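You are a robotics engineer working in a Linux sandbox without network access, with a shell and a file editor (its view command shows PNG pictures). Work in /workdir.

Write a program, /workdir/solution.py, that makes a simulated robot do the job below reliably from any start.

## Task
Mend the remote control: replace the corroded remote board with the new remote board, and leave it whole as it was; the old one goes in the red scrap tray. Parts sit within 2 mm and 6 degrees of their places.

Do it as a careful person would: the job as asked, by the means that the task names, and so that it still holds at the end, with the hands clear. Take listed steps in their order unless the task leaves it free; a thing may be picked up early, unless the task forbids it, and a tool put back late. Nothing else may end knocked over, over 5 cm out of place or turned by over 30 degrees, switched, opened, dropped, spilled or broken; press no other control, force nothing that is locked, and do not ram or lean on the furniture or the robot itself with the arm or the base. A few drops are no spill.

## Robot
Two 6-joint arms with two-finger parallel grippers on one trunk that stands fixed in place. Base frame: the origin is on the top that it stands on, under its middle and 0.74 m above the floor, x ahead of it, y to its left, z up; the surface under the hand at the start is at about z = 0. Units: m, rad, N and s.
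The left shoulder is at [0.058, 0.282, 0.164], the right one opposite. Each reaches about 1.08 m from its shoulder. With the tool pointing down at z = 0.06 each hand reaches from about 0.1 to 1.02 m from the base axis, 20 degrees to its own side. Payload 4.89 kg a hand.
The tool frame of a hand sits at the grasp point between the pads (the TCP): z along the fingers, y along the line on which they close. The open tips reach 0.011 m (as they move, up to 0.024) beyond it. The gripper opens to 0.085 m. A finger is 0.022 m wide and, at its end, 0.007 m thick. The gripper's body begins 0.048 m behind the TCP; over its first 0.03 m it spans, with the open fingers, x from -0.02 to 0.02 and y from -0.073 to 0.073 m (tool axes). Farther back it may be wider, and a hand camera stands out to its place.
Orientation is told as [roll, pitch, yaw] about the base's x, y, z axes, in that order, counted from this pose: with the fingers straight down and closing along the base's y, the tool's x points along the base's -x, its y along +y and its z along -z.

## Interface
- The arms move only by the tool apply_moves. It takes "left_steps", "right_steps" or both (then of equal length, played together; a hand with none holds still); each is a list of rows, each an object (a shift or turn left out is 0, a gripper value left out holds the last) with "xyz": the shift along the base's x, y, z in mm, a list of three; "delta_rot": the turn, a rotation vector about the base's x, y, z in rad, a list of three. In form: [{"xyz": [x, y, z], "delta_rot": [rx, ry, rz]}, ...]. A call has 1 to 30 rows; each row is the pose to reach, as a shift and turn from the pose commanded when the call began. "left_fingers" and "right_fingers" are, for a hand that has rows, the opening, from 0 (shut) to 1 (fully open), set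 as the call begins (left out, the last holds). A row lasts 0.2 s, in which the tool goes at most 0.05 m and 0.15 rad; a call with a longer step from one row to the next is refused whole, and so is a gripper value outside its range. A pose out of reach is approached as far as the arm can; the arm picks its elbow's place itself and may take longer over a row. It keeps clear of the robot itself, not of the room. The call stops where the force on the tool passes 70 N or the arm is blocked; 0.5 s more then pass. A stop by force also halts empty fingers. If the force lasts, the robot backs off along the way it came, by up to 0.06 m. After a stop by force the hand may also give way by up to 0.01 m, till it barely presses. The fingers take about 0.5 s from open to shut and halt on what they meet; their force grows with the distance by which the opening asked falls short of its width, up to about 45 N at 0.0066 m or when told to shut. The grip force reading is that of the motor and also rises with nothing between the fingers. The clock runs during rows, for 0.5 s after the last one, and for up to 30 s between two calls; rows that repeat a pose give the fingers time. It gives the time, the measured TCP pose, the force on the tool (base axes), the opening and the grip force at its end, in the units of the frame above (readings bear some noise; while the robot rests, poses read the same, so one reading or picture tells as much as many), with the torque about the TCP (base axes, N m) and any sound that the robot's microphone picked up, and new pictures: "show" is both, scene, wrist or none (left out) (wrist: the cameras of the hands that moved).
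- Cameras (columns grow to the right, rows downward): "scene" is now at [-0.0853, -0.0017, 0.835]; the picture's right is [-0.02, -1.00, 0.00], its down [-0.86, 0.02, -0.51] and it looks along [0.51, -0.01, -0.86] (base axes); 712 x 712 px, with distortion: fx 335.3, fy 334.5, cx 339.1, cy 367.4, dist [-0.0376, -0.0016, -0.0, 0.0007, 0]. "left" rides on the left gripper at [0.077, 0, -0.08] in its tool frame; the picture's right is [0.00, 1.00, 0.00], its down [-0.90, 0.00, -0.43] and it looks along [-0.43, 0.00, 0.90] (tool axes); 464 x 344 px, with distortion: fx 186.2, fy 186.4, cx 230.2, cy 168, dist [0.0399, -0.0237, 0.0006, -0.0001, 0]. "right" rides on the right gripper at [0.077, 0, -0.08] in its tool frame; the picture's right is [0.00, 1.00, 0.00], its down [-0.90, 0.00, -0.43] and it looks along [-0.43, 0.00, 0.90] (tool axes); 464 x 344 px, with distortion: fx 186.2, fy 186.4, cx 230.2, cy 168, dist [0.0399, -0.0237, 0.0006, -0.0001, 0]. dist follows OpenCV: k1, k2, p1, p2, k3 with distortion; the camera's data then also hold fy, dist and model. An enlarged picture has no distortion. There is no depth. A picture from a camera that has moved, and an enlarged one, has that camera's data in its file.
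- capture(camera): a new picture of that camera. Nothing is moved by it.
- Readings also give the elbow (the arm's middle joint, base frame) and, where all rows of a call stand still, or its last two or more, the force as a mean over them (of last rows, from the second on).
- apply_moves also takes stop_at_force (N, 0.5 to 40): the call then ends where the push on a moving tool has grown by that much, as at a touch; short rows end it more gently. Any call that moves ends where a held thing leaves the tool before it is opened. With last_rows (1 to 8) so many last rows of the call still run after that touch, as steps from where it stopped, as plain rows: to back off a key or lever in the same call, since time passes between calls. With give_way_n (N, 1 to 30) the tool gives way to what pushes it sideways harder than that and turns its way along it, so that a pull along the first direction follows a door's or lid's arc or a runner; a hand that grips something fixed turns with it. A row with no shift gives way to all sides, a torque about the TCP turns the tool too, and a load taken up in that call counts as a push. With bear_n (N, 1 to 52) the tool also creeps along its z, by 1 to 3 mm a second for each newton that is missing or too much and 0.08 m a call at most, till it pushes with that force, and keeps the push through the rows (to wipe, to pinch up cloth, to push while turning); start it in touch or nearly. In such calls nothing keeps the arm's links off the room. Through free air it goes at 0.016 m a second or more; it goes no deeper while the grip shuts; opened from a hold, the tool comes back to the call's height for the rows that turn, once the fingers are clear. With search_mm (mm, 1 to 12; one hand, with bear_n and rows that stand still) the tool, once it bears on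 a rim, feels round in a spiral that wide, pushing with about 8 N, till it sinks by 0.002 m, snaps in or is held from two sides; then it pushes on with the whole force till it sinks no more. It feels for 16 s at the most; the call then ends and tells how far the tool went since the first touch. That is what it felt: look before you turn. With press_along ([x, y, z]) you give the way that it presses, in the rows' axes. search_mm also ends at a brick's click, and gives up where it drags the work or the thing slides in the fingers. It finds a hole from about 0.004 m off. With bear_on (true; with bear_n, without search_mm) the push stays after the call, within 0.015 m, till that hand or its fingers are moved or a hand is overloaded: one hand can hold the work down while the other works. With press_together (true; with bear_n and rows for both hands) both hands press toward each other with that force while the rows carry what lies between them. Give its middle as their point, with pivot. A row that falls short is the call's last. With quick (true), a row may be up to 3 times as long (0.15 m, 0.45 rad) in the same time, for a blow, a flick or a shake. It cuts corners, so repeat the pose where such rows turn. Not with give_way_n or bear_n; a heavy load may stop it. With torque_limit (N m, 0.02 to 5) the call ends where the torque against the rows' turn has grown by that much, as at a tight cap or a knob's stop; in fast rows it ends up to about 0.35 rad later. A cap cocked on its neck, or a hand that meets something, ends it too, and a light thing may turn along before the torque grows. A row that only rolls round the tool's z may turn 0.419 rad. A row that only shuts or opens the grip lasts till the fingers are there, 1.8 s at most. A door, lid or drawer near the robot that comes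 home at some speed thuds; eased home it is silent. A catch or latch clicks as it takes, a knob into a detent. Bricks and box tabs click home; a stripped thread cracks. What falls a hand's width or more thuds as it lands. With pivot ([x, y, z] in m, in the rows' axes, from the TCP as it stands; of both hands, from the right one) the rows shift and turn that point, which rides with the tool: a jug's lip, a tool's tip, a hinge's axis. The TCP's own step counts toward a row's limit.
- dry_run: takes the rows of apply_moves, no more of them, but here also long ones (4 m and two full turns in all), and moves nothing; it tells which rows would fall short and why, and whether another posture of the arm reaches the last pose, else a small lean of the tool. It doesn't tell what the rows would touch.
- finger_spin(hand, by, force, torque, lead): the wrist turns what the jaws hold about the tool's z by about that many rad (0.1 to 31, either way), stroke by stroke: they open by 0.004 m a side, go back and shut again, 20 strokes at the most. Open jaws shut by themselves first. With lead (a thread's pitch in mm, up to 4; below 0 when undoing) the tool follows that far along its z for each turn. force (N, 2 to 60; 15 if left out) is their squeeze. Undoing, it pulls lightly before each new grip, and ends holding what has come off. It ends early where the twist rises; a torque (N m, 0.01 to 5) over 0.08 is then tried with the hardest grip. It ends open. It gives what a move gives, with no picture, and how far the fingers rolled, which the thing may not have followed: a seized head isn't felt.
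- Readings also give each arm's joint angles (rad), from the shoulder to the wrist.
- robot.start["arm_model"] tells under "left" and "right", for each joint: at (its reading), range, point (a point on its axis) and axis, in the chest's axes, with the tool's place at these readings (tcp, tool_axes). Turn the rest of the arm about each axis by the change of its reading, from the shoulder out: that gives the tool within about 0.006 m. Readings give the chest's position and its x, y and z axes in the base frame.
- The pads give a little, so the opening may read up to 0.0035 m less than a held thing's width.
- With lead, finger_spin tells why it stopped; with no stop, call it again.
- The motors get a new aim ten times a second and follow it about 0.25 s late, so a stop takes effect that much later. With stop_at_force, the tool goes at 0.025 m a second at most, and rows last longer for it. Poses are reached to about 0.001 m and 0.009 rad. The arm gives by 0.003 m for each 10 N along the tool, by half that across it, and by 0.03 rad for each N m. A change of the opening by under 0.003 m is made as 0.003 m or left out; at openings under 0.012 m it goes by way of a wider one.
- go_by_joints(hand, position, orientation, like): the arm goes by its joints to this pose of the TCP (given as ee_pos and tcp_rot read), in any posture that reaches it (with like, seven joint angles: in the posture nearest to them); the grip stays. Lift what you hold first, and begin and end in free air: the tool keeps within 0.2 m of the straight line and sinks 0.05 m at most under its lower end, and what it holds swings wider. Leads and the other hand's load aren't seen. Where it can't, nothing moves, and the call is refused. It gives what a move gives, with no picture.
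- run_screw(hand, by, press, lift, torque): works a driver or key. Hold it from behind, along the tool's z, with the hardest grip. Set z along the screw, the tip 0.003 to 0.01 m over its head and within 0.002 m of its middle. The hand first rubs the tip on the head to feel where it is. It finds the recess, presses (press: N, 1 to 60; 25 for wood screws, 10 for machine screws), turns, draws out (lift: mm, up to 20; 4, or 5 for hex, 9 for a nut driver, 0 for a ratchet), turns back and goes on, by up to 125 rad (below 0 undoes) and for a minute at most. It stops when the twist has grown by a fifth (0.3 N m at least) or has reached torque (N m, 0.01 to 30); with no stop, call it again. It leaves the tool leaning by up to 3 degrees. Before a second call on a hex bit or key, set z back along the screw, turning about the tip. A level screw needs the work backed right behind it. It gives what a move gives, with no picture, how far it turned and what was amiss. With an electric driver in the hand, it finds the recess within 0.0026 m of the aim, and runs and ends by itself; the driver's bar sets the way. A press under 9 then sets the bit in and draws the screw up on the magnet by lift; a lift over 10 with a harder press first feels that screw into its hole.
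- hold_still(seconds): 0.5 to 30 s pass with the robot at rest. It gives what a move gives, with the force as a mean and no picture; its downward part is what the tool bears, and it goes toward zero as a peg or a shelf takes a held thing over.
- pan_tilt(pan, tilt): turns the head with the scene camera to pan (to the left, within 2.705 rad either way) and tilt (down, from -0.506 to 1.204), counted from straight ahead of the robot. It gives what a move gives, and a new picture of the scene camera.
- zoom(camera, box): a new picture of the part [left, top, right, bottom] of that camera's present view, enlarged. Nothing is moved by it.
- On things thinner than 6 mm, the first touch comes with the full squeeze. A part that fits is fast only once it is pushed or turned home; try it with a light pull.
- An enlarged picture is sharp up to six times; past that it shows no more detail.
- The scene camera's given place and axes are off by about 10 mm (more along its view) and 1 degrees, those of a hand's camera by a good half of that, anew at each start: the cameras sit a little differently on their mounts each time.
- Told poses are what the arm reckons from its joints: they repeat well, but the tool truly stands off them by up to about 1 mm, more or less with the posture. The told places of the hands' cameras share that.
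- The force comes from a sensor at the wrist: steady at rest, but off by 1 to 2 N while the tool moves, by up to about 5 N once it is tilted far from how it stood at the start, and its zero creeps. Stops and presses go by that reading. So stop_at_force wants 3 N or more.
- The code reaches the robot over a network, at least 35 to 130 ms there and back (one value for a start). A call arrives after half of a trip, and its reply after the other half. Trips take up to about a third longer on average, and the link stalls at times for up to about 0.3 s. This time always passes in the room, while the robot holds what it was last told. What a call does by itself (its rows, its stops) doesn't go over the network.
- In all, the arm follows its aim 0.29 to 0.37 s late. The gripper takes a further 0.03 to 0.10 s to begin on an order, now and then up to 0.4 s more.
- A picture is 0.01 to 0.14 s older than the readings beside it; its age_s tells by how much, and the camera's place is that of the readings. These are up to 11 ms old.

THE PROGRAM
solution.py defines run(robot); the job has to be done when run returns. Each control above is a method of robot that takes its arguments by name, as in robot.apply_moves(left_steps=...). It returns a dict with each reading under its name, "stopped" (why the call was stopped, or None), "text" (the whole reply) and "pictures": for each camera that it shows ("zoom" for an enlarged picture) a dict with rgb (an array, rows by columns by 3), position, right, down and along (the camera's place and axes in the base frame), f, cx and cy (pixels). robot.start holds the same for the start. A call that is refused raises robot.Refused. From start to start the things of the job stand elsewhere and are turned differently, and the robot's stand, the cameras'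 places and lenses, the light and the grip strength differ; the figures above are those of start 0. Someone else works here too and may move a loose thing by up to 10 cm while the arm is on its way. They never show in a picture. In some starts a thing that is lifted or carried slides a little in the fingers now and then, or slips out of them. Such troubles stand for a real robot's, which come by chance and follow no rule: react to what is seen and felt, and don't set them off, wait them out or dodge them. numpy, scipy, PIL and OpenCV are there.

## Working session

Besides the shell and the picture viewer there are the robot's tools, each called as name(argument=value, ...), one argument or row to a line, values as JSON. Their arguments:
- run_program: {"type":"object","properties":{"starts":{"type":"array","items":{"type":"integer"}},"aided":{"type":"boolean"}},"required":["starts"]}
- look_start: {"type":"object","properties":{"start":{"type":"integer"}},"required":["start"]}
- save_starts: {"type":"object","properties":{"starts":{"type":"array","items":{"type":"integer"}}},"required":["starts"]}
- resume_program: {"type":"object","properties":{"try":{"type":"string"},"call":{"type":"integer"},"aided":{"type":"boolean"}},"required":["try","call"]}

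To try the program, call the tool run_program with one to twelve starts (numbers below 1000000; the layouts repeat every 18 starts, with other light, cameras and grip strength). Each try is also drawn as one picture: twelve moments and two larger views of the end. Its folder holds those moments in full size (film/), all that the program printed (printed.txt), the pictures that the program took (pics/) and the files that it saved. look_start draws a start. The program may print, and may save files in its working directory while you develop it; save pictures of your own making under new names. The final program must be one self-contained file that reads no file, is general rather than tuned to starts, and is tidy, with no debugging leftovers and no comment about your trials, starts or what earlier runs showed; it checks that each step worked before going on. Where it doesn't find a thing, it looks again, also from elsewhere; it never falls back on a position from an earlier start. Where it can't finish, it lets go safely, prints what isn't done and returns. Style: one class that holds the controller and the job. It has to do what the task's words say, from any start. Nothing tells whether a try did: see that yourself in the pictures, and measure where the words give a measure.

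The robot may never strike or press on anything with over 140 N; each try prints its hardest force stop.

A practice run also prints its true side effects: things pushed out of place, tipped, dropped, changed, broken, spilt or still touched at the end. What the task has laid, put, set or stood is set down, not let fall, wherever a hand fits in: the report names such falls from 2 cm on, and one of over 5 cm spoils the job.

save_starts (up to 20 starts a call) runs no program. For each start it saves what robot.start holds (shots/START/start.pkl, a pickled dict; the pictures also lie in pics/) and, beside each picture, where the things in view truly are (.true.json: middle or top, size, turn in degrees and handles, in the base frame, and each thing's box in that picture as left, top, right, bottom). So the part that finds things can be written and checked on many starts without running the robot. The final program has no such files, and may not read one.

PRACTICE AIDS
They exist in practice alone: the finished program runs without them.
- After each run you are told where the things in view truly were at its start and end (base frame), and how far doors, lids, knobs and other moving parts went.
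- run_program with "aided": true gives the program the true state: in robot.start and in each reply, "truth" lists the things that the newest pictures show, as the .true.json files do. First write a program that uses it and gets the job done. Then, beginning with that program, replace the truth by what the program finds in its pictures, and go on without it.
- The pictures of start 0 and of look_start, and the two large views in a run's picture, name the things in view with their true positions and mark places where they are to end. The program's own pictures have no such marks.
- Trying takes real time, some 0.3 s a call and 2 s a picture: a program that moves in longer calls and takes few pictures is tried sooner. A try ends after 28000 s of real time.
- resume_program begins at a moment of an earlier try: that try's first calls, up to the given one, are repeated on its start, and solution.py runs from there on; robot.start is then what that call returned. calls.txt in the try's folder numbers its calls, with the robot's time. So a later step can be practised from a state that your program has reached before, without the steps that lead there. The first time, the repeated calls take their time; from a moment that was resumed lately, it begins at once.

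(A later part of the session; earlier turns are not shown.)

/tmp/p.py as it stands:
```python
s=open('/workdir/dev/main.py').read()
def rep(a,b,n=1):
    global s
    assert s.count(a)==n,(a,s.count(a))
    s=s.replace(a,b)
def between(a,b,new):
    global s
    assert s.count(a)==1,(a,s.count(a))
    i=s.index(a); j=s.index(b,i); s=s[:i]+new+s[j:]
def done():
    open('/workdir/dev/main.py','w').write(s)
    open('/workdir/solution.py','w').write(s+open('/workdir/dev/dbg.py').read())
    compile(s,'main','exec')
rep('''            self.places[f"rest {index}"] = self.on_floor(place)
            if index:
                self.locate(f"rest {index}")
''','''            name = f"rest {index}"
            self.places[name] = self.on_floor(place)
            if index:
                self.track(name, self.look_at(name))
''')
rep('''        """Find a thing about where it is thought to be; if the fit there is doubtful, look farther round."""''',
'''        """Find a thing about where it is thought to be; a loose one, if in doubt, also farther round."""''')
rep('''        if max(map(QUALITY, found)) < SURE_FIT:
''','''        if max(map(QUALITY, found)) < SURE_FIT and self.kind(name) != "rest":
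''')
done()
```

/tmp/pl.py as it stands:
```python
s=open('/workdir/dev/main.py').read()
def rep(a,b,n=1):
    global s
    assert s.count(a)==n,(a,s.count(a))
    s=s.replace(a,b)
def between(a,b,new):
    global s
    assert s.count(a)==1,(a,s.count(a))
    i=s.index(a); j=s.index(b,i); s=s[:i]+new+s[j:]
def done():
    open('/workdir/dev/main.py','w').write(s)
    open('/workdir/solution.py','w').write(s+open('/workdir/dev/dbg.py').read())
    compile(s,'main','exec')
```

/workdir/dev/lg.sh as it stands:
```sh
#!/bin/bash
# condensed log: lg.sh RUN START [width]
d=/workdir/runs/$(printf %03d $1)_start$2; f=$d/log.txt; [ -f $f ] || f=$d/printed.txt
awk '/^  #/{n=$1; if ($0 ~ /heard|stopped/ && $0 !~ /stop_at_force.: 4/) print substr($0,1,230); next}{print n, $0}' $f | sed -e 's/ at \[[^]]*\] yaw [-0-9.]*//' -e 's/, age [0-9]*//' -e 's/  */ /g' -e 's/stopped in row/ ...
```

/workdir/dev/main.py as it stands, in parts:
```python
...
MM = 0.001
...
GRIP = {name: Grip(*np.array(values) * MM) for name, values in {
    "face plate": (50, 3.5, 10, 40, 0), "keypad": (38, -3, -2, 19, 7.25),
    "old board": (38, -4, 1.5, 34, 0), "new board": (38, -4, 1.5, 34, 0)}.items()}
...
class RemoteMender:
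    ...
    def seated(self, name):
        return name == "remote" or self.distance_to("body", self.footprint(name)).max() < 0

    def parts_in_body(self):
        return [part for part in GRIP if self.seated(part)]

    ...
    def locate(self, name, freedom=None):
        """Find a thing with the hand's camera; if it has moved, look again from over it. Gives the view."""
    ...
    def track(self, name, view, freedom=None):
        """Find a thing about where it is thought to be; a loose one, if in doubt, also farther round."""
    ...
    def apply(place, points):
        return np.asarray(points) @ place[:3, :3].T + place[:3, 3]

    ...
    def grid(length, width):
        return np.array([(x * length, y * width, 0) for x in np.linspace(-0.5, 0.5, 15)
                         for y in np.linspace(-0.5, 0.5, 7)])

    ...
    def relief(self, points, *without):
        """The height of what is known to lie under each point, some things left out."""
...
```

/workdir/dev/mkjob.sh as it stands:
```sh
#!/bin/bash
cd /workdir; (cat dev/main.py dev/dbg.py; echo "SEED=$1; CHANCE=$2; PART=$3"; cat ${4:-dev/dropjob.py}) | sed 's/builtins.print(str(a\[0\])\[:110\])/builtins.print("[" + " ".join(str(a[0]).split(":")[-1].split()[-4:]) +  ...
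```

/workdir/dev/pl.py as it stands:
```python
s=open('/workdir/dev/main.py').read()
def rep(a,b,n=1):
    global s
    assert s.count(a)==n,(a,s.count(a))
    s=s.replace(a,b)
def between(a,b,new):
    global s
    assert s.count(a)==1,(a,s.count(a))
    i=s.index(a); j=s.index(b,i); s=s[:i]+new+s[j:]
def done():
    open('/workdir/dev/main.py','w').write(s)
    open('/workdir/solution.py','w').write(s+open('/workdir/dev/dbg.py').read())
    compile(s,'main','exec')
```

View /workdir/pics/s.png

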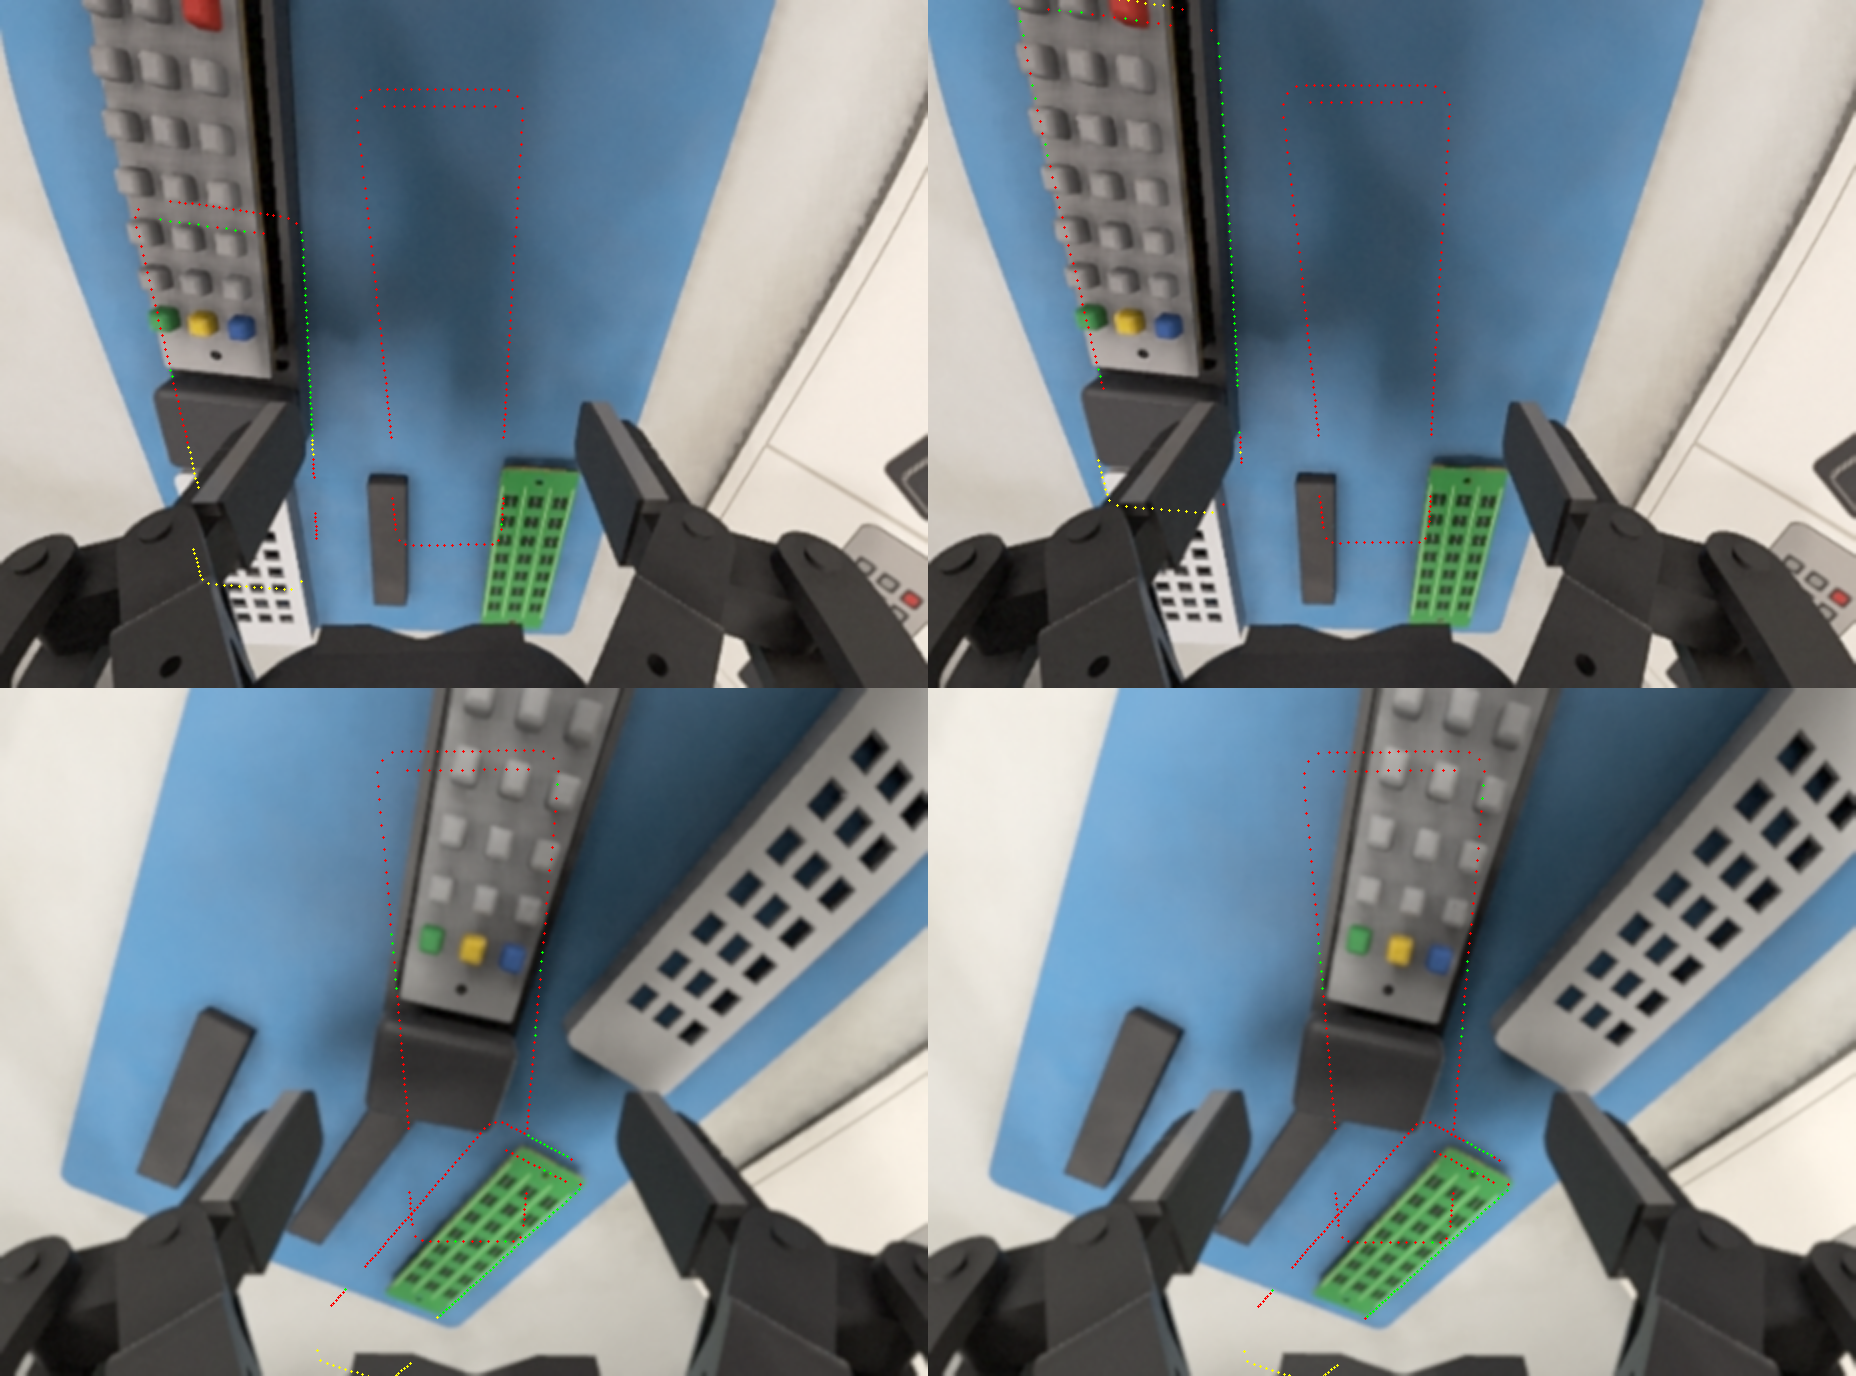

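```bash
cd /workdir; cat dev/pl.py - > /tmp/p.py <<'E'
rep('''        if name != "remote":
            # The body may have been moved; it may also be hidden by a fallen part.
            self.track("body", self.look_at("body"))
        self.locate(name)
''','''        if name != "remote":
            self.follow_body()
        self.locate(name)
''')
rep('''    def look_at(self, name, attempt=0):
''','''    def follow_body(self):
        """The body may have been moved. If it does not show from higher up either, a fallen part hides it."""
        if not self.track("body", self.look_at("body")):
            self.track("body", self.look_at("body", 5))

    def look_at(self, name, attempt=0):
''')
rep('''            under = self.relief(self.apply(place, self.grid(0.1, 0.03)), name, self.held, *self.parts_in_body())
''','''            borne = [part for part in GRIP if self.places[part][2, 3] > self.floor + 12 * MM]
            under = self.relief(self.apply(place, self.grid(0.1, 0.03)), name, self.held, *borne)
''')
rep('''    def parts_in_body(self):
        return [part for part in GRIP if self.seated(part)]

''','')
rep('''            for part in self.parts_in_body():
''','''            for part in list(filter(self.seated, GRIP)):
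''')
done()
E
python3 /tmp/p.py; dev/mkjob.sh 1 0.7 '[]' dev/shift.py; grep -n "parts_in_body" dev/*.py | head
```

```text
(no output)
```

run_program(
  starts=[22,30,1,3,5,7,9,11,13,14,16,17],
  aided=true,
)

```text
start 22: the program ran to its end; ended at 568 s after 338 calls; force stops 0; side effects: none; picture: runs/068_start22/film.png
truly, at the start (base frame, m): remote body middle [0.238, 0.082, 0.02], turned -91.0 degrees; new remote board middle [0.378, -0.075, 0.016], turned -87.0 degrees; rubber keypad middle [0.238, 0.102, 0.032], turned -91.0 degrees; face plate middle [0.238, 0.102, 0.026], turned -91.0 degrees; red scrap tray top [0.291, 0.341, 0.011], turned 93.0 degrees; remote control leaflet middle [0.573, 0.079, 0.133], turned -91.0 degrees; job board middle [0.292, 0.13, 0.008], turned -87.0 degrees; scrap tray middle [0.291, 0.341, 0.016], turned -87.0 degrees; blue t-shirt middle [0.454, 0.751, 0.046], its own corners (two of the hem, then the upper outer ends) [[0.411, 0.653, 0.002], [0.43, 0.685, 0.001], [0.494, 0.655, 0.03], [0.479, 0.655, 0.004]], the middle of its top edge [0.475, 0.81, 0.079], 13% lying open
truly, at the end (base frame, m): remote body middle [0.24, 0.083, 0.02], turned -91.0 degrees; new remote board middle [0.241, 0.103, 0.026], turned -91.0 degrees; rubber keypad middle [0.241, 0.102, 0.032], turned -91.0 degrees; face plate middle [0.241, 0.103, 0.026], turned -91.0 degrees; corroded remote board middle [0.297, 0.34, 0.012], turned 3.0 degrees; red scrap tray top [0.291, 0.341, 0.011], turned 93.0 degrees; scrap tray middle [0.291, 0.341, 0.016], turned -87.0 degrees; remote control leaflet middle [0.573, 0.079, 0.133], turned -91.0 degrees; blue t-shirt middle [0.454, 0.751, 0.046], its own corners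 (two of the hem, then the upper outer ends) [[0.411, 0.653, 0.002], [0.43, 0.685, 0.001], [0.494, 0.655, 0.03], [0.479, 0.655, 0.004]], the middle of its top edge [0.475, 0.81, 0.079], 13% lying open
<remote 5cm #47> <body 9cm #86> <body 9cm #151> <new board 8cm #200> <body 10cm #219> <keypad 4cm #243> <body 4cm #264> <face plate 6cm #283> [in the scrap tray.]

start 30: the program ran to its end; ended at 542 s after 342 calls; force stops 0; side effects: none; picture: runs/068_start30/film.png
truly, at the start (base frame, m): remote body middle [0.335, -0.053, 0.02], turned -66.0 degrees; new remote board middle [0.442, -0.197, 0.016], turned -85.0 degrees; rubber keypad middle [0.326, -0.035, 0.032], turned -66.0 degrees; face plate middle [0.326, -0.035, 0.026], turned -66.0 degrees; red scrap tray top [0.344, 0.216, 0.011], turned 95.0 degrees; remote control leaflet middle [0.62, 0.07, 0.133], turned -91.0 degrees; scrap tray middle [0.344, 0.216, 0.016], turned -85.0 degrees; job board middle [0.35, 0.006, 0.008], turned -85.0 degrees
truly, at the end (base frame, m): remote body middle [0.333, -0.054, 0.02], turned -66.0 degrees; new remote board middle [0.325, -0.036, 0.026], turned -66.0 degrees; rubber keypad middle [0.325, -0.036, 0.032], turned -66.0 degrees; face plate middle [0.325, -0.036, 0.026], turned -66.0 degrees; corroded remote board middle [0.36, 0.217, 0.012], turned 5.0 degrees; red scrap tray top [0.344, 0.216, 0.011], turned 95.0 degrees; blue t-shirt middle [0.504, 0.651, 0.046], its own corners (two of the hem, then the upper outer ends) [[0.461, 0.553, 0.002], [0.48, 0.585, 0.001], [0.544, 0.555, 0.03], [0.529, 0.555, 0.004]], the middle of its top edge [0.525, 0.71, 0.079], 13% lying open; scrap tray middle [0.344, 0.216, 0.016],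 turned -85.0 degrees
<remote 8cm #9> <remote 8cm #47> <body 10cm #87> <body 8cm #151> <scrap tray 10cm #151> <body 7cm #224> <keypad 9cm #245> [in the scrap tray.]

start 1: the program ran to its end; ended at 594 s after 346 calls; force stops 0; side effects: none; picture: runs/068_start1/film.png
truly, at the start (base frame, m): remote body middle [0.338, 0.059, 0.02], turned -130.0 degrees; new remote board middle [0.386, -0.205, 0.016], turned -98.0 degrees; rubber keypad middle [0.351, 0.075, 0.032], turned -130.0 degrees; face plate middle [0.351, 0.075, 0.026], turned -130.0 degrees; red scrap tray top [0.381, 0.22, 0.011], turned 82.0 degrees; remote control leaflet middle [0.625, 0.015, 0.133], turned -90.0 degrees; scrap tray middle [0.381, 0.22, 0.016], turned -98.0 degrees; job board middle [0.341, 0.014, 0.008], turned -98.0 degrees
truly, at the end (base frame, m): remote body middle [0.338, 0.06, 0.02], turned -131.0 degrees; new remote board middle [0.351, 0.075, 0.026], turned -131.0 degrees; rubber keypad middle [0.351, 0.075, 0.032], turned -131.0 degrees; face plate middle [0.351, 0.075, 0.026], turned -131.0 degrees; corroded remote board middle [0.381, 0.221, 0.012], turned -8.0 degrees; red scrap tray top [0.381, 0.22, 0.011], turned 82.0 degrees; blue t-shirt middle [0.503, 0.652, 0.046], its own corners (two of the hem, then the upper outer ends) [[0.461, 0.553, 0.002], [0.479, 0.585, 0.001], [0.543, 0.555, 0.03], [0.529, 0.555, 0.004]], the middle of its top edge [0.525, 0.71, 0.079], 13% lying open; scrap tray middle [0.381, 0.22, 0.016], turned -98.0 degrees
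<new board 10cm #10> <body 9cm #139> <scrap tray 4cm #139> <new board 6cm #190> <keypad 7cm #231> <body 7cm #307> [in the scrap tray.]

start 3: the program ran to its end; ended at 578 s after 351 calls; force stops 0; side effects: none; picture: runs/068_start3/film.png
truly, at the start (base frame, m): remote body middle [0.297, -0.048, 0.02], turned -70.0 degrees; new remote board middle [0.428, -0.211, 0.016], turned -88.0 degrees; rubber keypad middle [0.29, -0.03, 0.032], turned -70.0 degrees; face plate middle [0.29, -0.03, 0.026], turned -70.0 degrees; red scrap tray top [0.345, 0.206, 0.011], turned 92.0 degrees; remote control leaflet middle [0.608, 0.041, 0.133], turned -91.0 degrees; scrap tray middle [0.345, 0.206, 0.016], turned -88.0 degrees; job board middle [0.344, -0.005, 0.008], turned -88.0 degrees
truly, at the end (base frame, m): remote body middle [0.297, -0.049, 0.02], turned -70.0 degrees; new remote board middle [0.29, -0.03, 0.026], turned -70.0 degrees; rubber keypad middle [0.29, -0.03, 0.032], turned -70.0 degrees; face plate middle [0.29, -0.03, 0.026], turned -70.0 degrees; corroded remote board middle [0.346, 0.205, 0.012], turned 3.0 degrees; red scrap tray top [0.345, 0.206, 0.011], turned 92.0 degrees; blue t-shirt middle [0.503, 0.652, 0.046], its own corners (two of the hem, then the upper outer ends) [[0.461, 0.553, 0.002], [0.479, 0.585, 0.001], [0.543, 0.555, 0.03], [0.529, 0.555, 0.004]], the middle of its top edge [0.525, 0.71, 0.079], 13% lying open; scrap tray middle [0.345, 0.206, 0.016], turned -88.0 degrees
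<new board 4cm #10> <remote 8cm #10> <remote 7cm #54> <scrap tray 4cm #150> <scrap tray 7cm #175> <new board 5cm #198> <body 10cm #221> <keypad 5cm #243> <face plate 4cm #282> <body 10cm #305> [in the scrap tray.]

start 5: the program ran to its end; ended at 589 s after 344 calls; force stops 0; side effects: none; picture: runs/068_start5/film.png
truly, at the start (base frame, m): remote body middle [0.317, 0.098, 0.02], turned -82.0 degrees; new remote board middle [0.383, -0.136, 0.016], turned -89.0 degrees; rubber keypad middle [0.314, 0.118, 0.032], turned -82.0 degrees; face plate middle [0.314, 0.118, 0.026], turned -82.0 degrees; red scrap tray top [0.308, 0.282, 0.011], turned 91.0 degrees; remote control leaflet middle [0.548, 0.092, 0.133], turned -91.0 degrees; job board middle [0.303, 0.072, 0.008], turned -89.0 degrees; blue t-shirt middle [0.454, 0.701, 0.046], its own corners (two of the hem, then the upper outer ends) [[0.411, 0.603, 0.002], [0.43, 0.635, 0.001], [0.494, 0.605, 0.03], [0.479, 0.605, 0.004]], the middle of its top edge [0.475, 0.76, 0.079], 13% lying open
truly, at the end (base frame, m): remote body middle [0.318, 0.098, 0.02], turned -82.0 degrees; new remote board middle [0.316, 0.117, 0.026], turned -82.0 degrees; rubber keypad middle [0.316, 0.118, 0.032], turned -82.0 degrees; face plate middle [0.316, 0.117, 0.026], turned -82.0 degrees; corroded remote board middle [0.308, 0.282, 0.012], turned 1.0 degrees; red scrap tray top [0.308, 0.282, 0.011], turned 91.0 degrees; scrap tray middle [0.308, 0.282, 0.016], turned -89.0 degrees; blue t-shirt middle [0.454, 0.701, 0.046], its own corners (two of the hem, then the upper outer ends) [[0.411, 0.603, 0.002], [0.43, 0.635, 0.001], [0.494, 0.605, 0.03], [0.479, 0.605, 0.004]], the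 middle of its top edge [0.475, 0.76, 0.079], 13% lying open; remote control leaflet middle [0.548, 0.092, 0.133], turned -91.0 degrees
<new board 9cm #9> <body 9cm #86> <body 10cm #143> <scrap tray 3cm #143> <scrap tray 5cm #176> <new board 7cm #199> <body 7cm #222> <keypad 5cm #244> <body 4cm #269> <face plate 10cm #288> [in the scrap tray.]

start 7: the program ran to its end; ended at 527 s after 314 calls; force stops 0; side effects: none; picture: runs/068_start7/film.png
truly, at the start (base frame, m): remote body middle [0.284, 0.037, 0.02], turned -124.0 degrees; new remote board middle [0.364, -0.142, 0.016], turned -92.0 degrees; rubber keypad middle [0.295, 0.054, 0.032], turned -124.0 degrees; face plate middle [0.295, 0.054, 0.026], turned -124.0 degrees; red scrap tray top [0.31, 0.28, 0.011], turned 88.0 degrees; remote control leaflet middle [0.544, -0.043, 0.133], turned -92.0 degrees; blue t-shirt middle [0.454, 0.701, 0.046], its own corners (two of the hem, then the upper outer ends) [[0.411, 0.603, 0.002], [0.43, 0.635, 0.001], [0.494, 0.605, 0.03], [0.479, 0.605, 0.004]], the middle of its top edge [0.475, 0.76, 0.079], 13% lying open; scrap tray middle [0.31, 0.28, 0.016], turned -92.0 degrees
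truly, at the end (base frame, m): remote body middle [0.284, 0.038, 0.02], turned -124.0 degrees; new remote board middle [0.295, 0.055, 0.026], turned -124.0 degrees; rubber keypad middle [0.295, 0.054, 0.032], turned -124.0 degrees; face plate middle [0.295, 0.055, 0.026], turned -124.0 degrees; corroded remote board middle [0.311, 0.279, 0.012], turned -2.0 degrees; red scrap tray top [0.31, 0.28, 0.011], turned 88.0 degrees; scrap tray middle [0.31, 0.28, 0.016], turned -92.0 degrees; blue t-shirt middle [0.454, 0.701, 0.046], its own corners (two of the hem, then the upper outer ends) [[0.411, 0.603, 0.002], [0.43, 0.635, 0.001], [0.494, 0.605, 0.03], [0.479, 0.605, 0.004]], the middle of its top edge [0.475, 0.76, 0.079], 13% lying open
<new board 5cm #10> <remote 7cm #10> <remote 4cm #46> <scrap tray 7cm #146> <body 5cm #241> <face plate 8cm #262> [in the scrap tray.]

start 9: the program ran to its end; ended at 569 s after 343 calls; force stops 0; side effects: none; picture: runs/068_start9/film.png
truly, at the start (base frame, m): remote body middle [0.305, 0.049, 0.02], turned -116.0 degrees; new remote board middle [0.423, -0.212, 0.016], turned -90.0 degrees; rubber keypad middle [0.314, 0.067, 0.032], turned -116.0 degrees; face plate middle [0.314, 0.067, 0.026], turned -116.0 degrees; red scrap tray top [0.356, 0.208, 0.011], turned 90.0 degrees; remote control leaflet middle [0.619, 0.057, 0.133], turned -89.0 degrees; blue t-shirt middle [0.504, 0.651, 0.046], its own corners (two of the hem, then the upper outer ends) [[0.461, 0.553, 0.002], [0.48, 0.585, 0.001], [0.544, 0.555, 0.03], [0.529, 0.555, 0.004]], the middle of its top edge [0.525, 0.71, 0.079], 13% lying open; scrap tray middle [0.356, 0.208, 0.016], turned -90.0 degrees; job board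 middle [0.347, -0.002, 0.008], turned -90.0 degrees
truly, at the end (base frame, m): remote body middle [0.304, 0.05, 0.02], turned -116.0 degrees; new remote board middle [0.313, 0.067, 0.026], turned -116.0 degrees; rubber keypad middle [0.313, 0.068, 0.032], turned -116.0 degrees; face plate middle [0.313, 0.068, 0.026], turned -116.0 degrees; corroded remote board middle [0.357, 0.207, 0.012], turned 0.0 degrees; red scrap tray top [0.356, 0.208, 0.011], turned 90.0 degrees; blue t-shirt middle [0.504, 0.651, 0.046], its own corners (two of the hem, then the upper outer ends) [[0.461, 0.553, 0.002], [0.48, 0.585, 0.001], [0.544, 0.555, 0.03], [0.529, 0.555, 0.004]], the middle of its top edge [0.525, 0.71, 0.079], 13% lying open; scrap tray middle [0.356, 0.208, 0.016], turned -90.0 degrees
<new board 3cm #10> <remote 8cm #10> <body 6cm #95> <scrap tray 9cm #159> <new board 9cm #206> <keypad 8cm #240> <face plate 4cm #282> <body 4cm #305> [in the scrap tray.]

start 11: the program ran to its end; ended at 659 s after 397 calls; force stops 0; side effects: none; picture: runs/068_start11/film.png
truly, at the start (base frame, m): remote body middle [0.296, -0.051, 0.02], turned -83.0 degrees; new remote board middle [0.422, -0.212, 0.016], turned -90.0 degrees; rubber keypad middle [0.294, -0.031, 0.032], turned -83.0 degrees; face plate middle [0.294, -0.031, 0.026], turned -83.0 degrees; red scrap tray top [0.356, 0.208, 0.011], turned 90.0 degrees; remote control leaflet middle [0.61, -0.071, 0.133], turned -88.0 degrees; scrap tray middle [0.356, 0.208, 0.016], turned -90.0 degrees; job board middle [0.347, -0.002, 0.008], turned -90.0 degrees
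truly, at the end (base frame, m): remote body middle [0.285, -0.054, 0.02], turned -76.0 degrees; new remote board middle [0.28, -0.035, 0.026], turned -76.0 degrees; rubber keypad middle [0.28, -0.035, 0.032], turned -76.0 degrees; face plate middle [0.28, -0.035, 0.026], turned -76.0 degrees; corroded remote board middle [0.356, 0.208, 0.012], turned 0.0 degrees; red scrap tray top [0.356, 0.208, 0.011], turned 90.0 degrees; blue t-shirt middle [0.504, 0.651, 0.046], its own corners (two of the hem, then the upper outer ends) [[0.461, 0.553, 0.002], [0.48, 0.585, 0.001], [0.544, 0.555, 0.03], [0.529, 0.555, 0.004]], the middle of its top edge [0.525, 0.71, 0.079], 13% lying open; scrap tray middle [0.356, 0.208, 0.016], turned -90.0 degrees
<new board 8cm #8> <remote 7cm #50> <body 5cm #96> <body 10cm #158> <scrap tray 8cm #158> [MADE ROOM] <scrap tray 4cm #233> <body 9cm #276> <keypad 9cm #298> <face plate 6cm #336> <body 9cm #355> [in the scrap tray.]

start 13: the program ran to its end; ended at 578 s after 344 calls; force stops 0; side effects: none; picture: runs/068_start13/film.png
truly, at the start (base frame, m): remote body middle [0.264, 0.095, 0.02], turned -46.0 degrees; new remote board middle [0.317, -0.149, 0.016], turned -92.0 degrees; rubber keypad middle [0.25, 0.109, 0.032], turned -46.0 degrees; face plate middle [0.25, 0.109, 0.026], turned -46.0 degrees; red scrap tray top [0.265, 0.273, 0.011], turned 88.0 degrees; remote control leaflet middle [0.506, 0.125, 0.133], turned -91.0 degrees; blue t-shirt middle [0.404, 0.701, 0.046], its own corners (two of the hem, then the upper outer ends) [[0.361, 0.603, 0.002], [0.38, 0.635, 0.001], [0.444, 0.605, 0.03], [0.429, 0.605, 0.004]], the middle of its top edge [0.425, 0.76, 0.079], 13% lying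 open; job board middle [0.249, 0.063, 0.008], turned -92.0 degrees
truly, at the end (base frame, m): remote body middle [0.265, 0.095, 0.02], turned -46.0 degrees; new remote board middle [0.251, 0.109, 0.026], turned -46.0 degrees; rubber keypad middle [0.251, 0.109, 0.032], turned -46.0 degrees; face plate middle [0.251, 0.11, 0.026], turned -46.0 degrees; corroded remote board middle [0.266, 0.272, 0.012], turned -2.0 degrees; red scrap tray top [0.265, 0.273, 0.011], turned 88.0 degrees; remote control leaflet middle [0.51, 0.126, 0.133], turned -91.0 degrees; blue t-shirt middle [0.404, 0.701, 0.046], its own corners (two of the hem, then the upper outer ends) [[0.361, 0.603, 0.002], [0.38, 0.635, 0.001], [0.444, 0.605, 0.03], [0.429, 0.605, 0.004]], the middle of its top edge [0.425, 0.76, 0.079], 13% lying open; scrap tray middle [0.265, 0.273, 0.016], turned -92.0 degrees
<new board 7cm #10> <remote 5cm #10> <remote 9cm #49> <body 5cm #153> <scrap tray 10cm #153> <keypad 5cm #240> <body 9cm #264> <face plate 7cm #285> <body 8cm #305> [in the scrap tray.]

start 14: the program ran to its end; ended at 553 s after 340 calls; force stops 0; side effects: none; picture: runs/068_start14/film.png
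truly, at the start (base frame, m): remote body middle [0.299, -0.008, 0.02], turned -88.0 degrees; new remote board middle [0.444, -0.156, 0.016], turned -86.0 degrees; rubber keypad middle [0.298, 0.012, 0.032], turned -88.0 degrees; face plate middle [0.298, 0.012, 0.026], turned -88.0 degrees; red scrap tray top [0.347, 0.258, 0.011], turned 94.0 degrees; remote control leaflet middle [0.617, 0.072, 0.133], turned -89.0 degrees; scrap tray middle [0.347, 0.258, 0.016], turned -86.0 degrees; job board middle [0.353, 0.048, 0.008], turned -86.0 degrees
truly, at the end (base frame, m): remote body middle [0.301, -0.008, 0.02], turned -88.0 degrees; new remote board middle [0.301, 0.012, 0.026], turned -88.0 degrees; rubber keypad middle [0.301, 0.012, 0.032], turned -88.0 degrees; face plate middle [0.3, 0.012, 0.026], turned -88.0 degrees; corroded remote board middle [0.348, 0.258, 0.012], turned 5.0 degrees; red scrap tray top [0.347, 0.258, 0.011], turned 94.0 degrees; scrap tray middle [0.347, 0.258, 0.016], turned -86.0 degrees; blue t-shirt middle [0.504, 0.701, 0.046], its own corners (two of the hem, then the upper outer ends) [[0.461, 0.603, 0.002], [0.48, 0.635, 0.001], [0.544, 0.605, 0.03], [0.529, 0.605, 0.004]], the middle of its top edge [0.525, 0.76, 0.079], 13% lying open; remote control leaflet middle [0.617, 0.072, 0.133], turned -89.0 degrees
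<new board 4cm #8> <remote 8cm #8> <remote 9cm #48> <body 6cm #84> [close on the keypad.] <scrap tray 10cm #163> <scrap tray 8cm #194> <new board 6cm #217> [in the scrap tray.]

start 16: the program ran to its end; ended at 529 s after 325 calls; force stops 0; side effects: none; picture: runs/068_start16/film.png
truly, at the start (base frame, m): remote body middle [0.313, 0.115, 0.02], turned -62.0 degrees; new remote board middle [0.346, -0.143, 0.016], turned -92.0 degrees; rubber keypad middle [0.304, 0.133, 0.032], turned -62.0 degrees; face plate middle [0.304, 0.133, 0.026], turned -62.0 degrees; red scrap tray top [0.292, 0.278, 0.011], turned 88.0 degrees; remote control leaflet middle [0.556, -0.015, 0.133], turned -87.0 degrees; blue t-shirt middle [0.454, 0.701, 0.046], its own corners (two of the hem, then the upper outer ends) [[0.411, 0.603, 0.002], [0.43, 0.635, 0.001], [0.494, 0.605, 0.03], [0.479, 0.605, 0.004]], the middle of its top edge [0.475, 0.76, 0.079], 13% lying open; scrap tray middle [0.292, 0.278, 0.016], turned -92.0 degrees; job board middle [0.277, 0.068, 0.008], turned -92.0 degrees
truly, at the end (base frame, m): remote body middle [0.313, 0.115, 0.02], turned -62.0 degrees; new remote board middle [0.304, 0.132, 0.026], turned -62.0 degrees; rubber keypad middle [0.304, 0.132, 0.032], turned -62.0 degrees; face plate middle [0.304, 0.133, 0.026], turned -62.0 degrees; corroded remote board middle [0.292, 0.278, 0.012], turned -2.0 degrees; red scrap tray top [0.292, 0.278, 0.011], turned 88.0 degrees; blue t-shirt middle [0.454, 0.701, 0.046], its own corners (two of the hem, then the upper outer ends) [[0.411, 0.603, 0.002], [0.43, 0.635, 0.001], [0.494, 0.605, 0.03], [0.479, 0.605, 0.004]], the middle of its top edge [0.475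, 0.76, 0.079], 13% lying open; scrap tray middle [0.292, 0.278, 0.016], turned -92.0 degrees
<remote 5cm #9> <remote 4cm #49> <body 5cm #90> <body 10cm #155> <new board 5cm #200> <face plate 8cm #273> [in the scrap tray.]

start 17: the program ran to its end; ended at 591 s after 340 calls; force stops 0; side effects: none; picture: runs/068_start17/film.png
truly, at the start (base frame, m): remote body middle [0.329, -0.027, 0.02], turned -79.0 degrees; new remote board middle [0.437, -0.195, 0.016], turned -88.0 degrees; rubber keypad middle [0.325, -0.008, 0.032], turned -79.0 degrees; face plate middle [0.325, -0.008, 0.026], turned -79.0 degrees; red scrap tray top [0.356, 0.222, 0.011], turned 92.0 degrees; remote control leaflet middle [0.603, 0.001, 0.133], turned -89.0 degrees; scrap tray middle [0.356, 0.222, 0.016], turned -88.0 degrees; job board middle [0.354, 0.012, 0.008], turned -88.0 degrees
truly, at the end (base frame, m): remote body middle [0.329, -0.027, 0.02], turned -79.0 degrees; new remote board middle [0.326, -0.008, 0.026], turned -79.0 degrees; rubber keypad middle [0.325, -0.008, 0.032], turned -79.0 degrees; face plate middle [0.325, -0.008, 0.026], turned -79.0 degrees; corroded remote board middle [0.356, 0.222, 0.012], turned 2.0 degrees; red scrap tray top [0.356, 0.222, 0.011], turned 92.0 degrees; blue t-shirt middle [0.504, 0.651, 0.046], its own corners (two of the hem, then the upper outer ends) [[0.461, 0.553, 0.002], [0.48, 0.585, 0.001], [0.544, 0.555, 0.03], [0.529, 0.555, 0.004]], the middle of its top edge [0.525, 0.71, 0.079], 13% lying open; scrap tray middle [0.356, 0.222, 0.016], turned -88.0 degrees
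<new board 3cm #10> <body 7cm #83> <body 8cm #146> <new board 3cm #194> <keypad 5cm #229> <body 7cm #254> <face plate 7cm #279> <body 3cm #302> [in the scrap tray.]
```

```bash
cd /workdir; dev/lg.sh 68 11 | sed -n '/put the old/,/fit the new/p' | head -40; echo ------; dev/lg.sh 68 14 | sed -n '/take the key/,/put the old/p' | head -30; echo -----; dev/lg.sh 68 13 | grep -v "ACCEPT \[\(1.0\|0.9\)" | head -60
```

```text
#158 ===== put the old board in the scrap tray
#162 ACCEPT [0.11, 0.04, 0.03, 0.95] scrap tray tilt 0.0 | ERR xy [-2.4 2.2] z -0.3 yaw -0.1 (tilt 0)
#165 ACCEPT [1.0, 0.24, 0.23] scrap tray tilt 0.0 | ERR xy [-1.6 2.2] z -0.4 yaw 0.0 (tilt 0)
#168 ACCEPT [0.07, 0.06, 0.04, 0.08] old board tilt 0.2 | ERR xy [-0.9 0.7] z -0.2 yaw -0.9 (tilt 0)
#171 ACCEPT [0.9, 0.29, 0.27] old board tilt 0.5 | ERR xy [-0.5 0.6] z -1.0 yaw -0.7 (tilt 0)
#174 ACCEPT [0.16, 0.12, 0.11, 0.97] body tilt 0.0 | ERR xy [-0.4 0.2] z -0.3 yaw 0.3 (tilt 0)
#178 ACCEPT [0.9, 0.31, 0.28] old board tilt 0.5 | ERR xy [-0.7 0.6] z -0.9 yaw -0.7 (tilt 0)
#183 ACCEPT [0.9] old board tilt 0.3 | ERR xy [-0.7 0.6] z -0.6 yaw -0.7 (tilt 0)
#187 HOLD [-0.2 0.1 19.4 9.5 -2.3 -0.6] old board tilt 0.6 | ERR xy [0.1 0.4] z -0.9 yaw 0.1 (tilt 0)
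 #188 314s l n23 [0.3074, 0.0293, 0.069] [-0.002, 0.003, -1.084] F[-0.5, -0.7, 0.0] w0.0328 g0.1 [' 6 (left hand): the held thing left the tool; the comman']
#189 Trying again to put the old board in the scrap tray: the old board slipped out of the fingers.
#193 ACCEPT [1.0, 0.32, 0.23] scrap tray tilt 0.0 | ERR xy [-1.6 2.1] z -0.5 yaw 0.0 (tilt 0)
#197 ACCEPT [0.28, 0.25, 0.18, 0.28] old board tilt 1.0 | ERR xy [-0.3 1.4] z -1.6 yaw -0.7 (tilt 0)
#201 ACCEPT [0.82, 0.39, 0.18] body tilt 0.0 | ERR xy [-0.2 0.3] z -0.3 yaw 0.1 (tilt 0)
#205 ACCEPT [0.88, 0.31, 0.26] old board tilt 0.7 | ERR xy [-0.3 0.8] z -1.6 yaw -0.7 (tilt 0)
#219 ACCEPT [1.0, 0.45, 0.23] body tilt 0.0 | ERR xy [0.3 0.6] z -0.2 yaw -0.2 (tilt 0)
#223 ACCEPT [0.89, 0.28, 0.27] old board tilt 0.5 | ERR xy [-0.4 0.9] z -2.0 yaw -0.6 (tilt 0)
#223 Trying: MADE ROOM
#228 ACCEPT [0.88] old board tilt 0.6 | ERR xy [-0.3 0.4] z -1.4 yaw -0.7 (tilt 0)
#233 HOLD [ -0.3 -0.3 24.3 8.8 -11.4 6.8] old board tilt 0.7 | ERR xy [-0. 0.5] z -1.2 yaw -0.1 (tilt 0)
#233 SHIFT ['scrap tray'] 0.041 0.36
#237 HOLD [ 1. 2.1 24.1 5.9 9.3 0.5] old board tilt 1.5 | ERR xy [-1.8 1.6] z 0.1 yaw -0.2 (tilt 1)
#239 NOHOLD [ 1. 2.1 24.1 5.9 9.3 0.5] old board tilt 0.5 | ERR xy [-2.2 1.1] z -0.6 yaw -0.2 (tilt 1)
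#239 ACCEPT [0.11, 0.07, 0.04, 0.98] scrap tray tilt 0.0 | ERR xy [-2.4 2.3] z -0.3 yaw 0.0 (tilt 0)
#241 HOLD [ 1.3 1.7 24.5 1.2 11.2 1.1] old board tilt 0.4 | ERR xy [-1.8 1.3] z -0.6 yaw 0.2 (tilt 1)
#241 ACCEPT [0.97, 0.97, 0.23] scrap tray tilt 0.0 | ERR xy [-1.4 1.7] z -0.2 yaw -0.0 (tilt 0)
#243 HOLD [ 1.4 1.6 24.3 3.7 -0.5 2.7] old board tilt 0.8 | ERR xy [-1.4 1.2] z 0.1 yaw 0.1 (tilt 1)
#243 ACCEPT [0.98] scrap tray tilt 0.0 | ERR xy [-1.7 1.7] z -0.3 yaw -0.0 (tilt 0)
#247 HOLD [ 1.4 1.6 24. 6.8 2.1 2.1] old board tilt 0.4 | ERR xy [-1.7 1.3] z -0.7 yaw 0.2 (tilt 0)
#255 ACCEPT [1.0, 0.37, 0.24] scrap tray tilt 0.0 | ERR xy [-1.5 1.8] z -0.5 yaw 0.1 (tilt 0)
#259 ACCEPT [0.82, 0.3, 0.26] old board tilt 0.4 | ERR xy [-1.5 1.3] z -1.6 yaw 0.3 (tilt 0)
#259 ===== fit the new board
------
#84 ===== take the keypad out
#88 ACCEPT [0.41, 0.23, 0.22, 1.0] body tilt 0.0 | ERR xy [0.2 0.2] z 0.5 yaw 0.1 (tilt 0)
#92 ACCEPT [1.0, 0.25, 0.18] keypad tilt 0.7 | ERR xy [0.1 0.4] z 0.3 yaw 0.1 (tilt 0)
#97 ACCEPT [1.0] keypad tilt 0.7 | ERR xy [0.2 0.2] z 0.5 yaw 0.1 (tilt 0)
#102 Trying again to take the keypad out: the fingers did not close on the keypad.
#105 ACCEPT [1.0, 0.35, 0.27] body tilt 0.0 | ERR xy [-0. -0.1] z 0.5 yaw 0.2 (tilt 0)
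#109 ACCEPT [1.0, 0.25, 0.16] keypad tilt 0.7 | ERR xy [0.2 0.9] z 0.5 yaw 0.4 (tilt 0)
#114 ACCEPT [1.0] keypad tilt 0.7 | ERR xy [0.1 1.3] z 0.6 yaw 0.4 (tilt 0)
#119 HOLD [ 7.9 -0.1 26.9 -6.6 -1.5 -3.1] keypad tilt 0.4 | ERR xy [-0. 2.1] z 2.3 yaw -0.3 (tilt 0)
#121 HOLD [ 5.2 0.6 28.4 -1.4 -16.1 -5.5] keypad tilt 1.2 | ERR xy [ 0.3 -0.3] z 0.5 yaw 0.2 (tilt 1)
#131 ACCEPT [0.85, 0.49, 0.41] body tilt 0.0 | ERR xy [ 0.4 -0. ] z 0.6 yaw 0.3 (tilt 0)
#135 ACCEPT [0.84, 0.18, 0.16] keypad tilt 0.4 | ERR xy [ 0.8 -0.2] z 0.3 yaw 0.2 (tilt 0)
#144 ACCEPT [0.83] keypad tilt 0.6 | ERR xy [0.5 0. ] z 0.3 yaw 0.2 (tilt 0)
#150 HOLD [21.6 0.5 21.5 3. 7.9 -6.6] keypad tilt 0.6 | ERR xy [ 0.4 -0.7] z 1.7 yaw -0.2 (tilt 1)
#154 HOLD [23.6 -0.1 21. 4.2 5.9 -5.2] keypad tilt 0.2 | ERR xy [-0.4 0.5] z 1.7 yaw 0.6 (tilt 0)
#163 ACCEPT [0.99, 0.2, 0.19] keypad tilt 0.6 | ERR xy [-0.6 0. ] z 0.9 yaw 0.4 (tilt 0)
#163 SHIFT ['scrap tray'] 0.099 0.02
#163 ===== put the old board in the scrap tray
-----
 ===== find the remote and the new board
#10 SHIFT ['new board'] 0.067 -0.33
#10 SHIFT ['remote'] 0.048 -0.19
#10 ===== calibrate the hand's camera
#12 ACCEPT [0.08, 0.08, 0.05, 0.06] new board tilt 0.6 | ERR xy [-3.2 0.8] z 5.3 yaw 0.5 (tilt 0)
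#37 MOUNT [ 3. -4.1 4. 2.1 1.2 5.7] floor 7.56
#37 remote tilt 0.2 | ERR xy [0.4 1.8] z 0.8 yaw 0.4 (tilt 0)
#37 new board tilt 0.7 | ERR xy [0.9 1.7] z 0.1 yaw 0.1 (tilt 0)
#37 ===== find the scrap tray and the rests
#49 SHIFT ['remote'] 0.09 -0.08
#49 ===== take the face plate off
#52 ACCEPT [0.04, 0.03, 0.03, 0.8] remote tilt 0.0 | ERR xy [0.1 0.2] z 0.5 yaw 0.4 (tilt 0)
 #70 122s l n5 [0.2502, 0.1113, 0.0507] [0.004, -0.004, -0.796] F[0.2, -0.4, -0.3] w0.05 g29.2 ['heard: pop']
#76 HOLD [ 0.7 1.2 24.5 8.4 -2. 3.3] face plate tilt 0.4 | ERR xy [-0.1 2.4] z 0.4 yaw 0.2 (tilt 0)
#77 HOLD [ 0.7 -0. 24.5 9.3 -1.7 3.3] face plate tilt 0.4 | ERR xy [-0.9 1.6] z 0.4 yaw 0.2 (tilt 0)
#81 HOLD [ 1.2 -0.8 24.2 6. -4.1 3.7] face plate tilt 0.1 | ERR xy [0.3 1.8] z 1.5 yaw 0.3 (tilt 0)
#92 ===== take the keypad out
#113 HOLD [ 7.1 0.1 27.8 3.6 -11.1 -3.8] keypad tilt 0.8 | ERR xy [-0.4 0.7] z 0.3 yaw -0.1 (tilt 0)
#115 HOLD [ 5.5 -0.4 28.6 6.3 -22.3 -3.5] keypad tilt 0.4 | ERR xy [ 1. -0.] z 0.7 yaw 0.1 (tilt 1)
#122 ACCEPT [0.84, 0.46, 0.29] body tilt 0.0 | ERR xy [-0.1 0.3] z 0.6 yaw 0.3 (tilt 0)
#137 HOLD [22. -0.3 21.5 1.1 1.5 3.5] keypad tilt 0.3 | ERR xy [1.7 0.2] z 1.5 yaw -0.3 (tilt 1)
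#142 HOLD [23.9 -0.9 21.8 -0.7 4.2 4. ] keypad tilt 0.1 | ERR xy [0.3 1.1] z 1.4 yaw 0.1 (tilt 0)
#153 SHIFT ['body', 'old board'] 0.051 0.32
#153 SHIFT ['scrap tray'] 0.097 0.07
#153 ===== put the old board in the scrap tray
#157 ACCEPT [0.1, 0.1, 0.07, 1.0] scrap tray tilt 0.0 | ERR xy [0.4 0.9] z 0.5 yaw -0.0 (tilt 0)
#163 ACCEPT [0.21, 0.14, 0.13, 0.21] old board tilt 0.6 | ERR xy [-0.3 -0.1] z 0.3 yaw 0.3 (tilt 0)
#166 ACCEPT [0.85, 0.28, 0.27] old board tilt 1.1 | ERR xy [-0.2 0. ] z -0.4 yaw 0.5 (tilt 0)
#169 ACCEPT [0.15, 0.15, 0.06, 1.0] body tilt 0.0 | ERR xy [-0.3 0.2] z 0.5 yaw 0.3 (tilt 0)
#173 ACCEPT [0.87, 0.3, 0.27] old board tilt 0.9 | ERR xy [-0.4 0.4] z -0.2 yaw 0.4 (tilt 0)
#178 ACCEPT [0.88] old board tilt 0.7 | ERR xy [-0.3 0.3] z 0.1 yaw 0.4 (tilt 0)
#186 HOLD [-0.4 -0. 19.8 -3.3 -9.5 -3. ] old board tilt 0.7 | ERR xy [-0.2 -0. ] z -0.3 yaw 0.6 (tilt 0)
#188 HOLD [-0.8 -0.2 19.8 -0.6 1.9 1.3] old board tilt 0.6 | ERR xy [ 0. -0.] z 0.5 yaw 0.0 (tilt 1)
#192 HOLD [-0.5 -0.1 19.8 2.5 4.7 2.1] old board tilt 0.3 | ERR xy [ 0.2 -0. ] z -0.1 yaw -0.0 (tilt 0)
#204 ACCEPT [0.83, 0.44, 0.28] old board tilt 0.6 | ERR xy [ 0.2 -0.5] z -0.6 yaw 0.2 (tilt 0)
#204 ===== fit the new board
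#225 HOLD [ 0.1 -0.7 18.3 58.3 -10.9 -0.9] new board tilt 3.4 | ERR xy [-0.4 0.9] z 0.7 yaw 0.2 (tilt 4)
#228 HOLD [-0.1 -0.2 17.9 69.7 -9.2 1.3] new board tilt 0.8 | ERR xy [-0. 0.8] z 0.8 yaw 0.3 (tilt 1)
#232 HOLD [ -0.3 -0. 17.8 71.1 -10.8 0.8] new board tilt 0.3 | ERR xy [0.1 0.7] z 0.3 yaw 0.3 (tilt 0)
#240 SHIFT ['keypad'] 0.05 0.27
#240 ===== fit the keypad
#248 ACCEPT [0.12, 0.1, 0.09, 0.19] keypad tilt 0.7 | ERR xy [-0.1 1. ] z 0.9 yaw 0.1 (tilt 0)
#264 HOLD [ 7.8 -0.9 21.4 2.5 2.1 3.4] keypad tilt 0.2 | ERR xy [-0.4 1. ] z 1.8 yaw 0.0 (tilt 0)
#264 SHIFT ['body', 'new board'] 0.09 -0.37
#266 HOLD [ 7.3 -0.5 21.3 -0.5 2.5 3.7] keypad tilt 0.4 | ERR xy [-0.3 0.2] z 1.9 yaw -0.0 (tilt 0)
#268 HOLD [ 7.6 -0.5 21.2 -0.4 7.3 4.2] keypad tilt 0.3 | ERR xy [-0.1 1.3] z 1.5 yaw -0.0 (tilt 0)
#268 REJECT [0.07, 0.04, 0.04, 0.49] body tilt 0.0 | ERR xy [-35.6 32.2] z 0.6 yaw 1.1 (tilt 0)
#270 NOHOLD [ 7.6 -0.5 21.2 -0.4 7.3 4.2] keypad tilt 0.2 | ERR xy [-0.8 1.3] z 1.5 yaw -0.0 (tilt 0)
#270 ACCEPT [0.01, 0.01, 0.0, 1.0] body tilt 0.0 | ERR xy [-0.7 -0. ] z 0.6 yaw 0.2 (tilt 0)
#272 HOLD [ 6.9 0.1 20.9 4.5 4. 3.4] keypad tilt 0.6 | ERR xy [0.1 0.8] z 2.1 yaw 0.2 (tilt 0)
#274 HOLD [ 7.2 -0.1 21.4 8.6 2.1 4.3] keypad tilt 0.3 | ERR xy [-0.6 0.8] z 1.6 yaw 0.1 (tilt 0)
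#274 ACCEPT [0.81] body tilt 0.0 | ERR xy [-0.4 -0.2] z 0.5 yaw 0.0 (tilt 0)
#277 HOLD [ 7.4 -0.1 21.5 8. 1.7 3.1] keypad tilt 0.3 | ERR xy [0.2 1.2] z 1.4 yaw 0.2 (tilt 0)
#285 SHIFT ['face plate'] 0.074 0.32
#285 ===== snap the face plate on
#293 ACCEPT [0.05, 0.05, 0.01, 0.05] face plate tilt 1.1 | ERR xy [-0.4 0.7] z -0.4 yaw 0.7 (tilt 0)
#301 ACCEPT [0.89] face plate tilt 0.1 | ERR xy [0.2 1.6] z 0.5 yaw 0.3 (tilt 0)
#305 HOLD [ 0.6 -0.6 24.6 -1.8 -5.1 -3.9] face plate tilt 0.2 | ERR xy [0.2 2.2] z 1.5 yaw 0.2 (tilt 0)
#305 SHIFT ['body', 'keypad', 'new board'] 0.08 0.29
#307 HOLD [-0.7 0. 24.6 -2.7 -4.1 -3. ] face plate tilt 0.3 | ERR xy [-0.2 1.1] z 1.2 yaw -0.1 (tilt 1)
```

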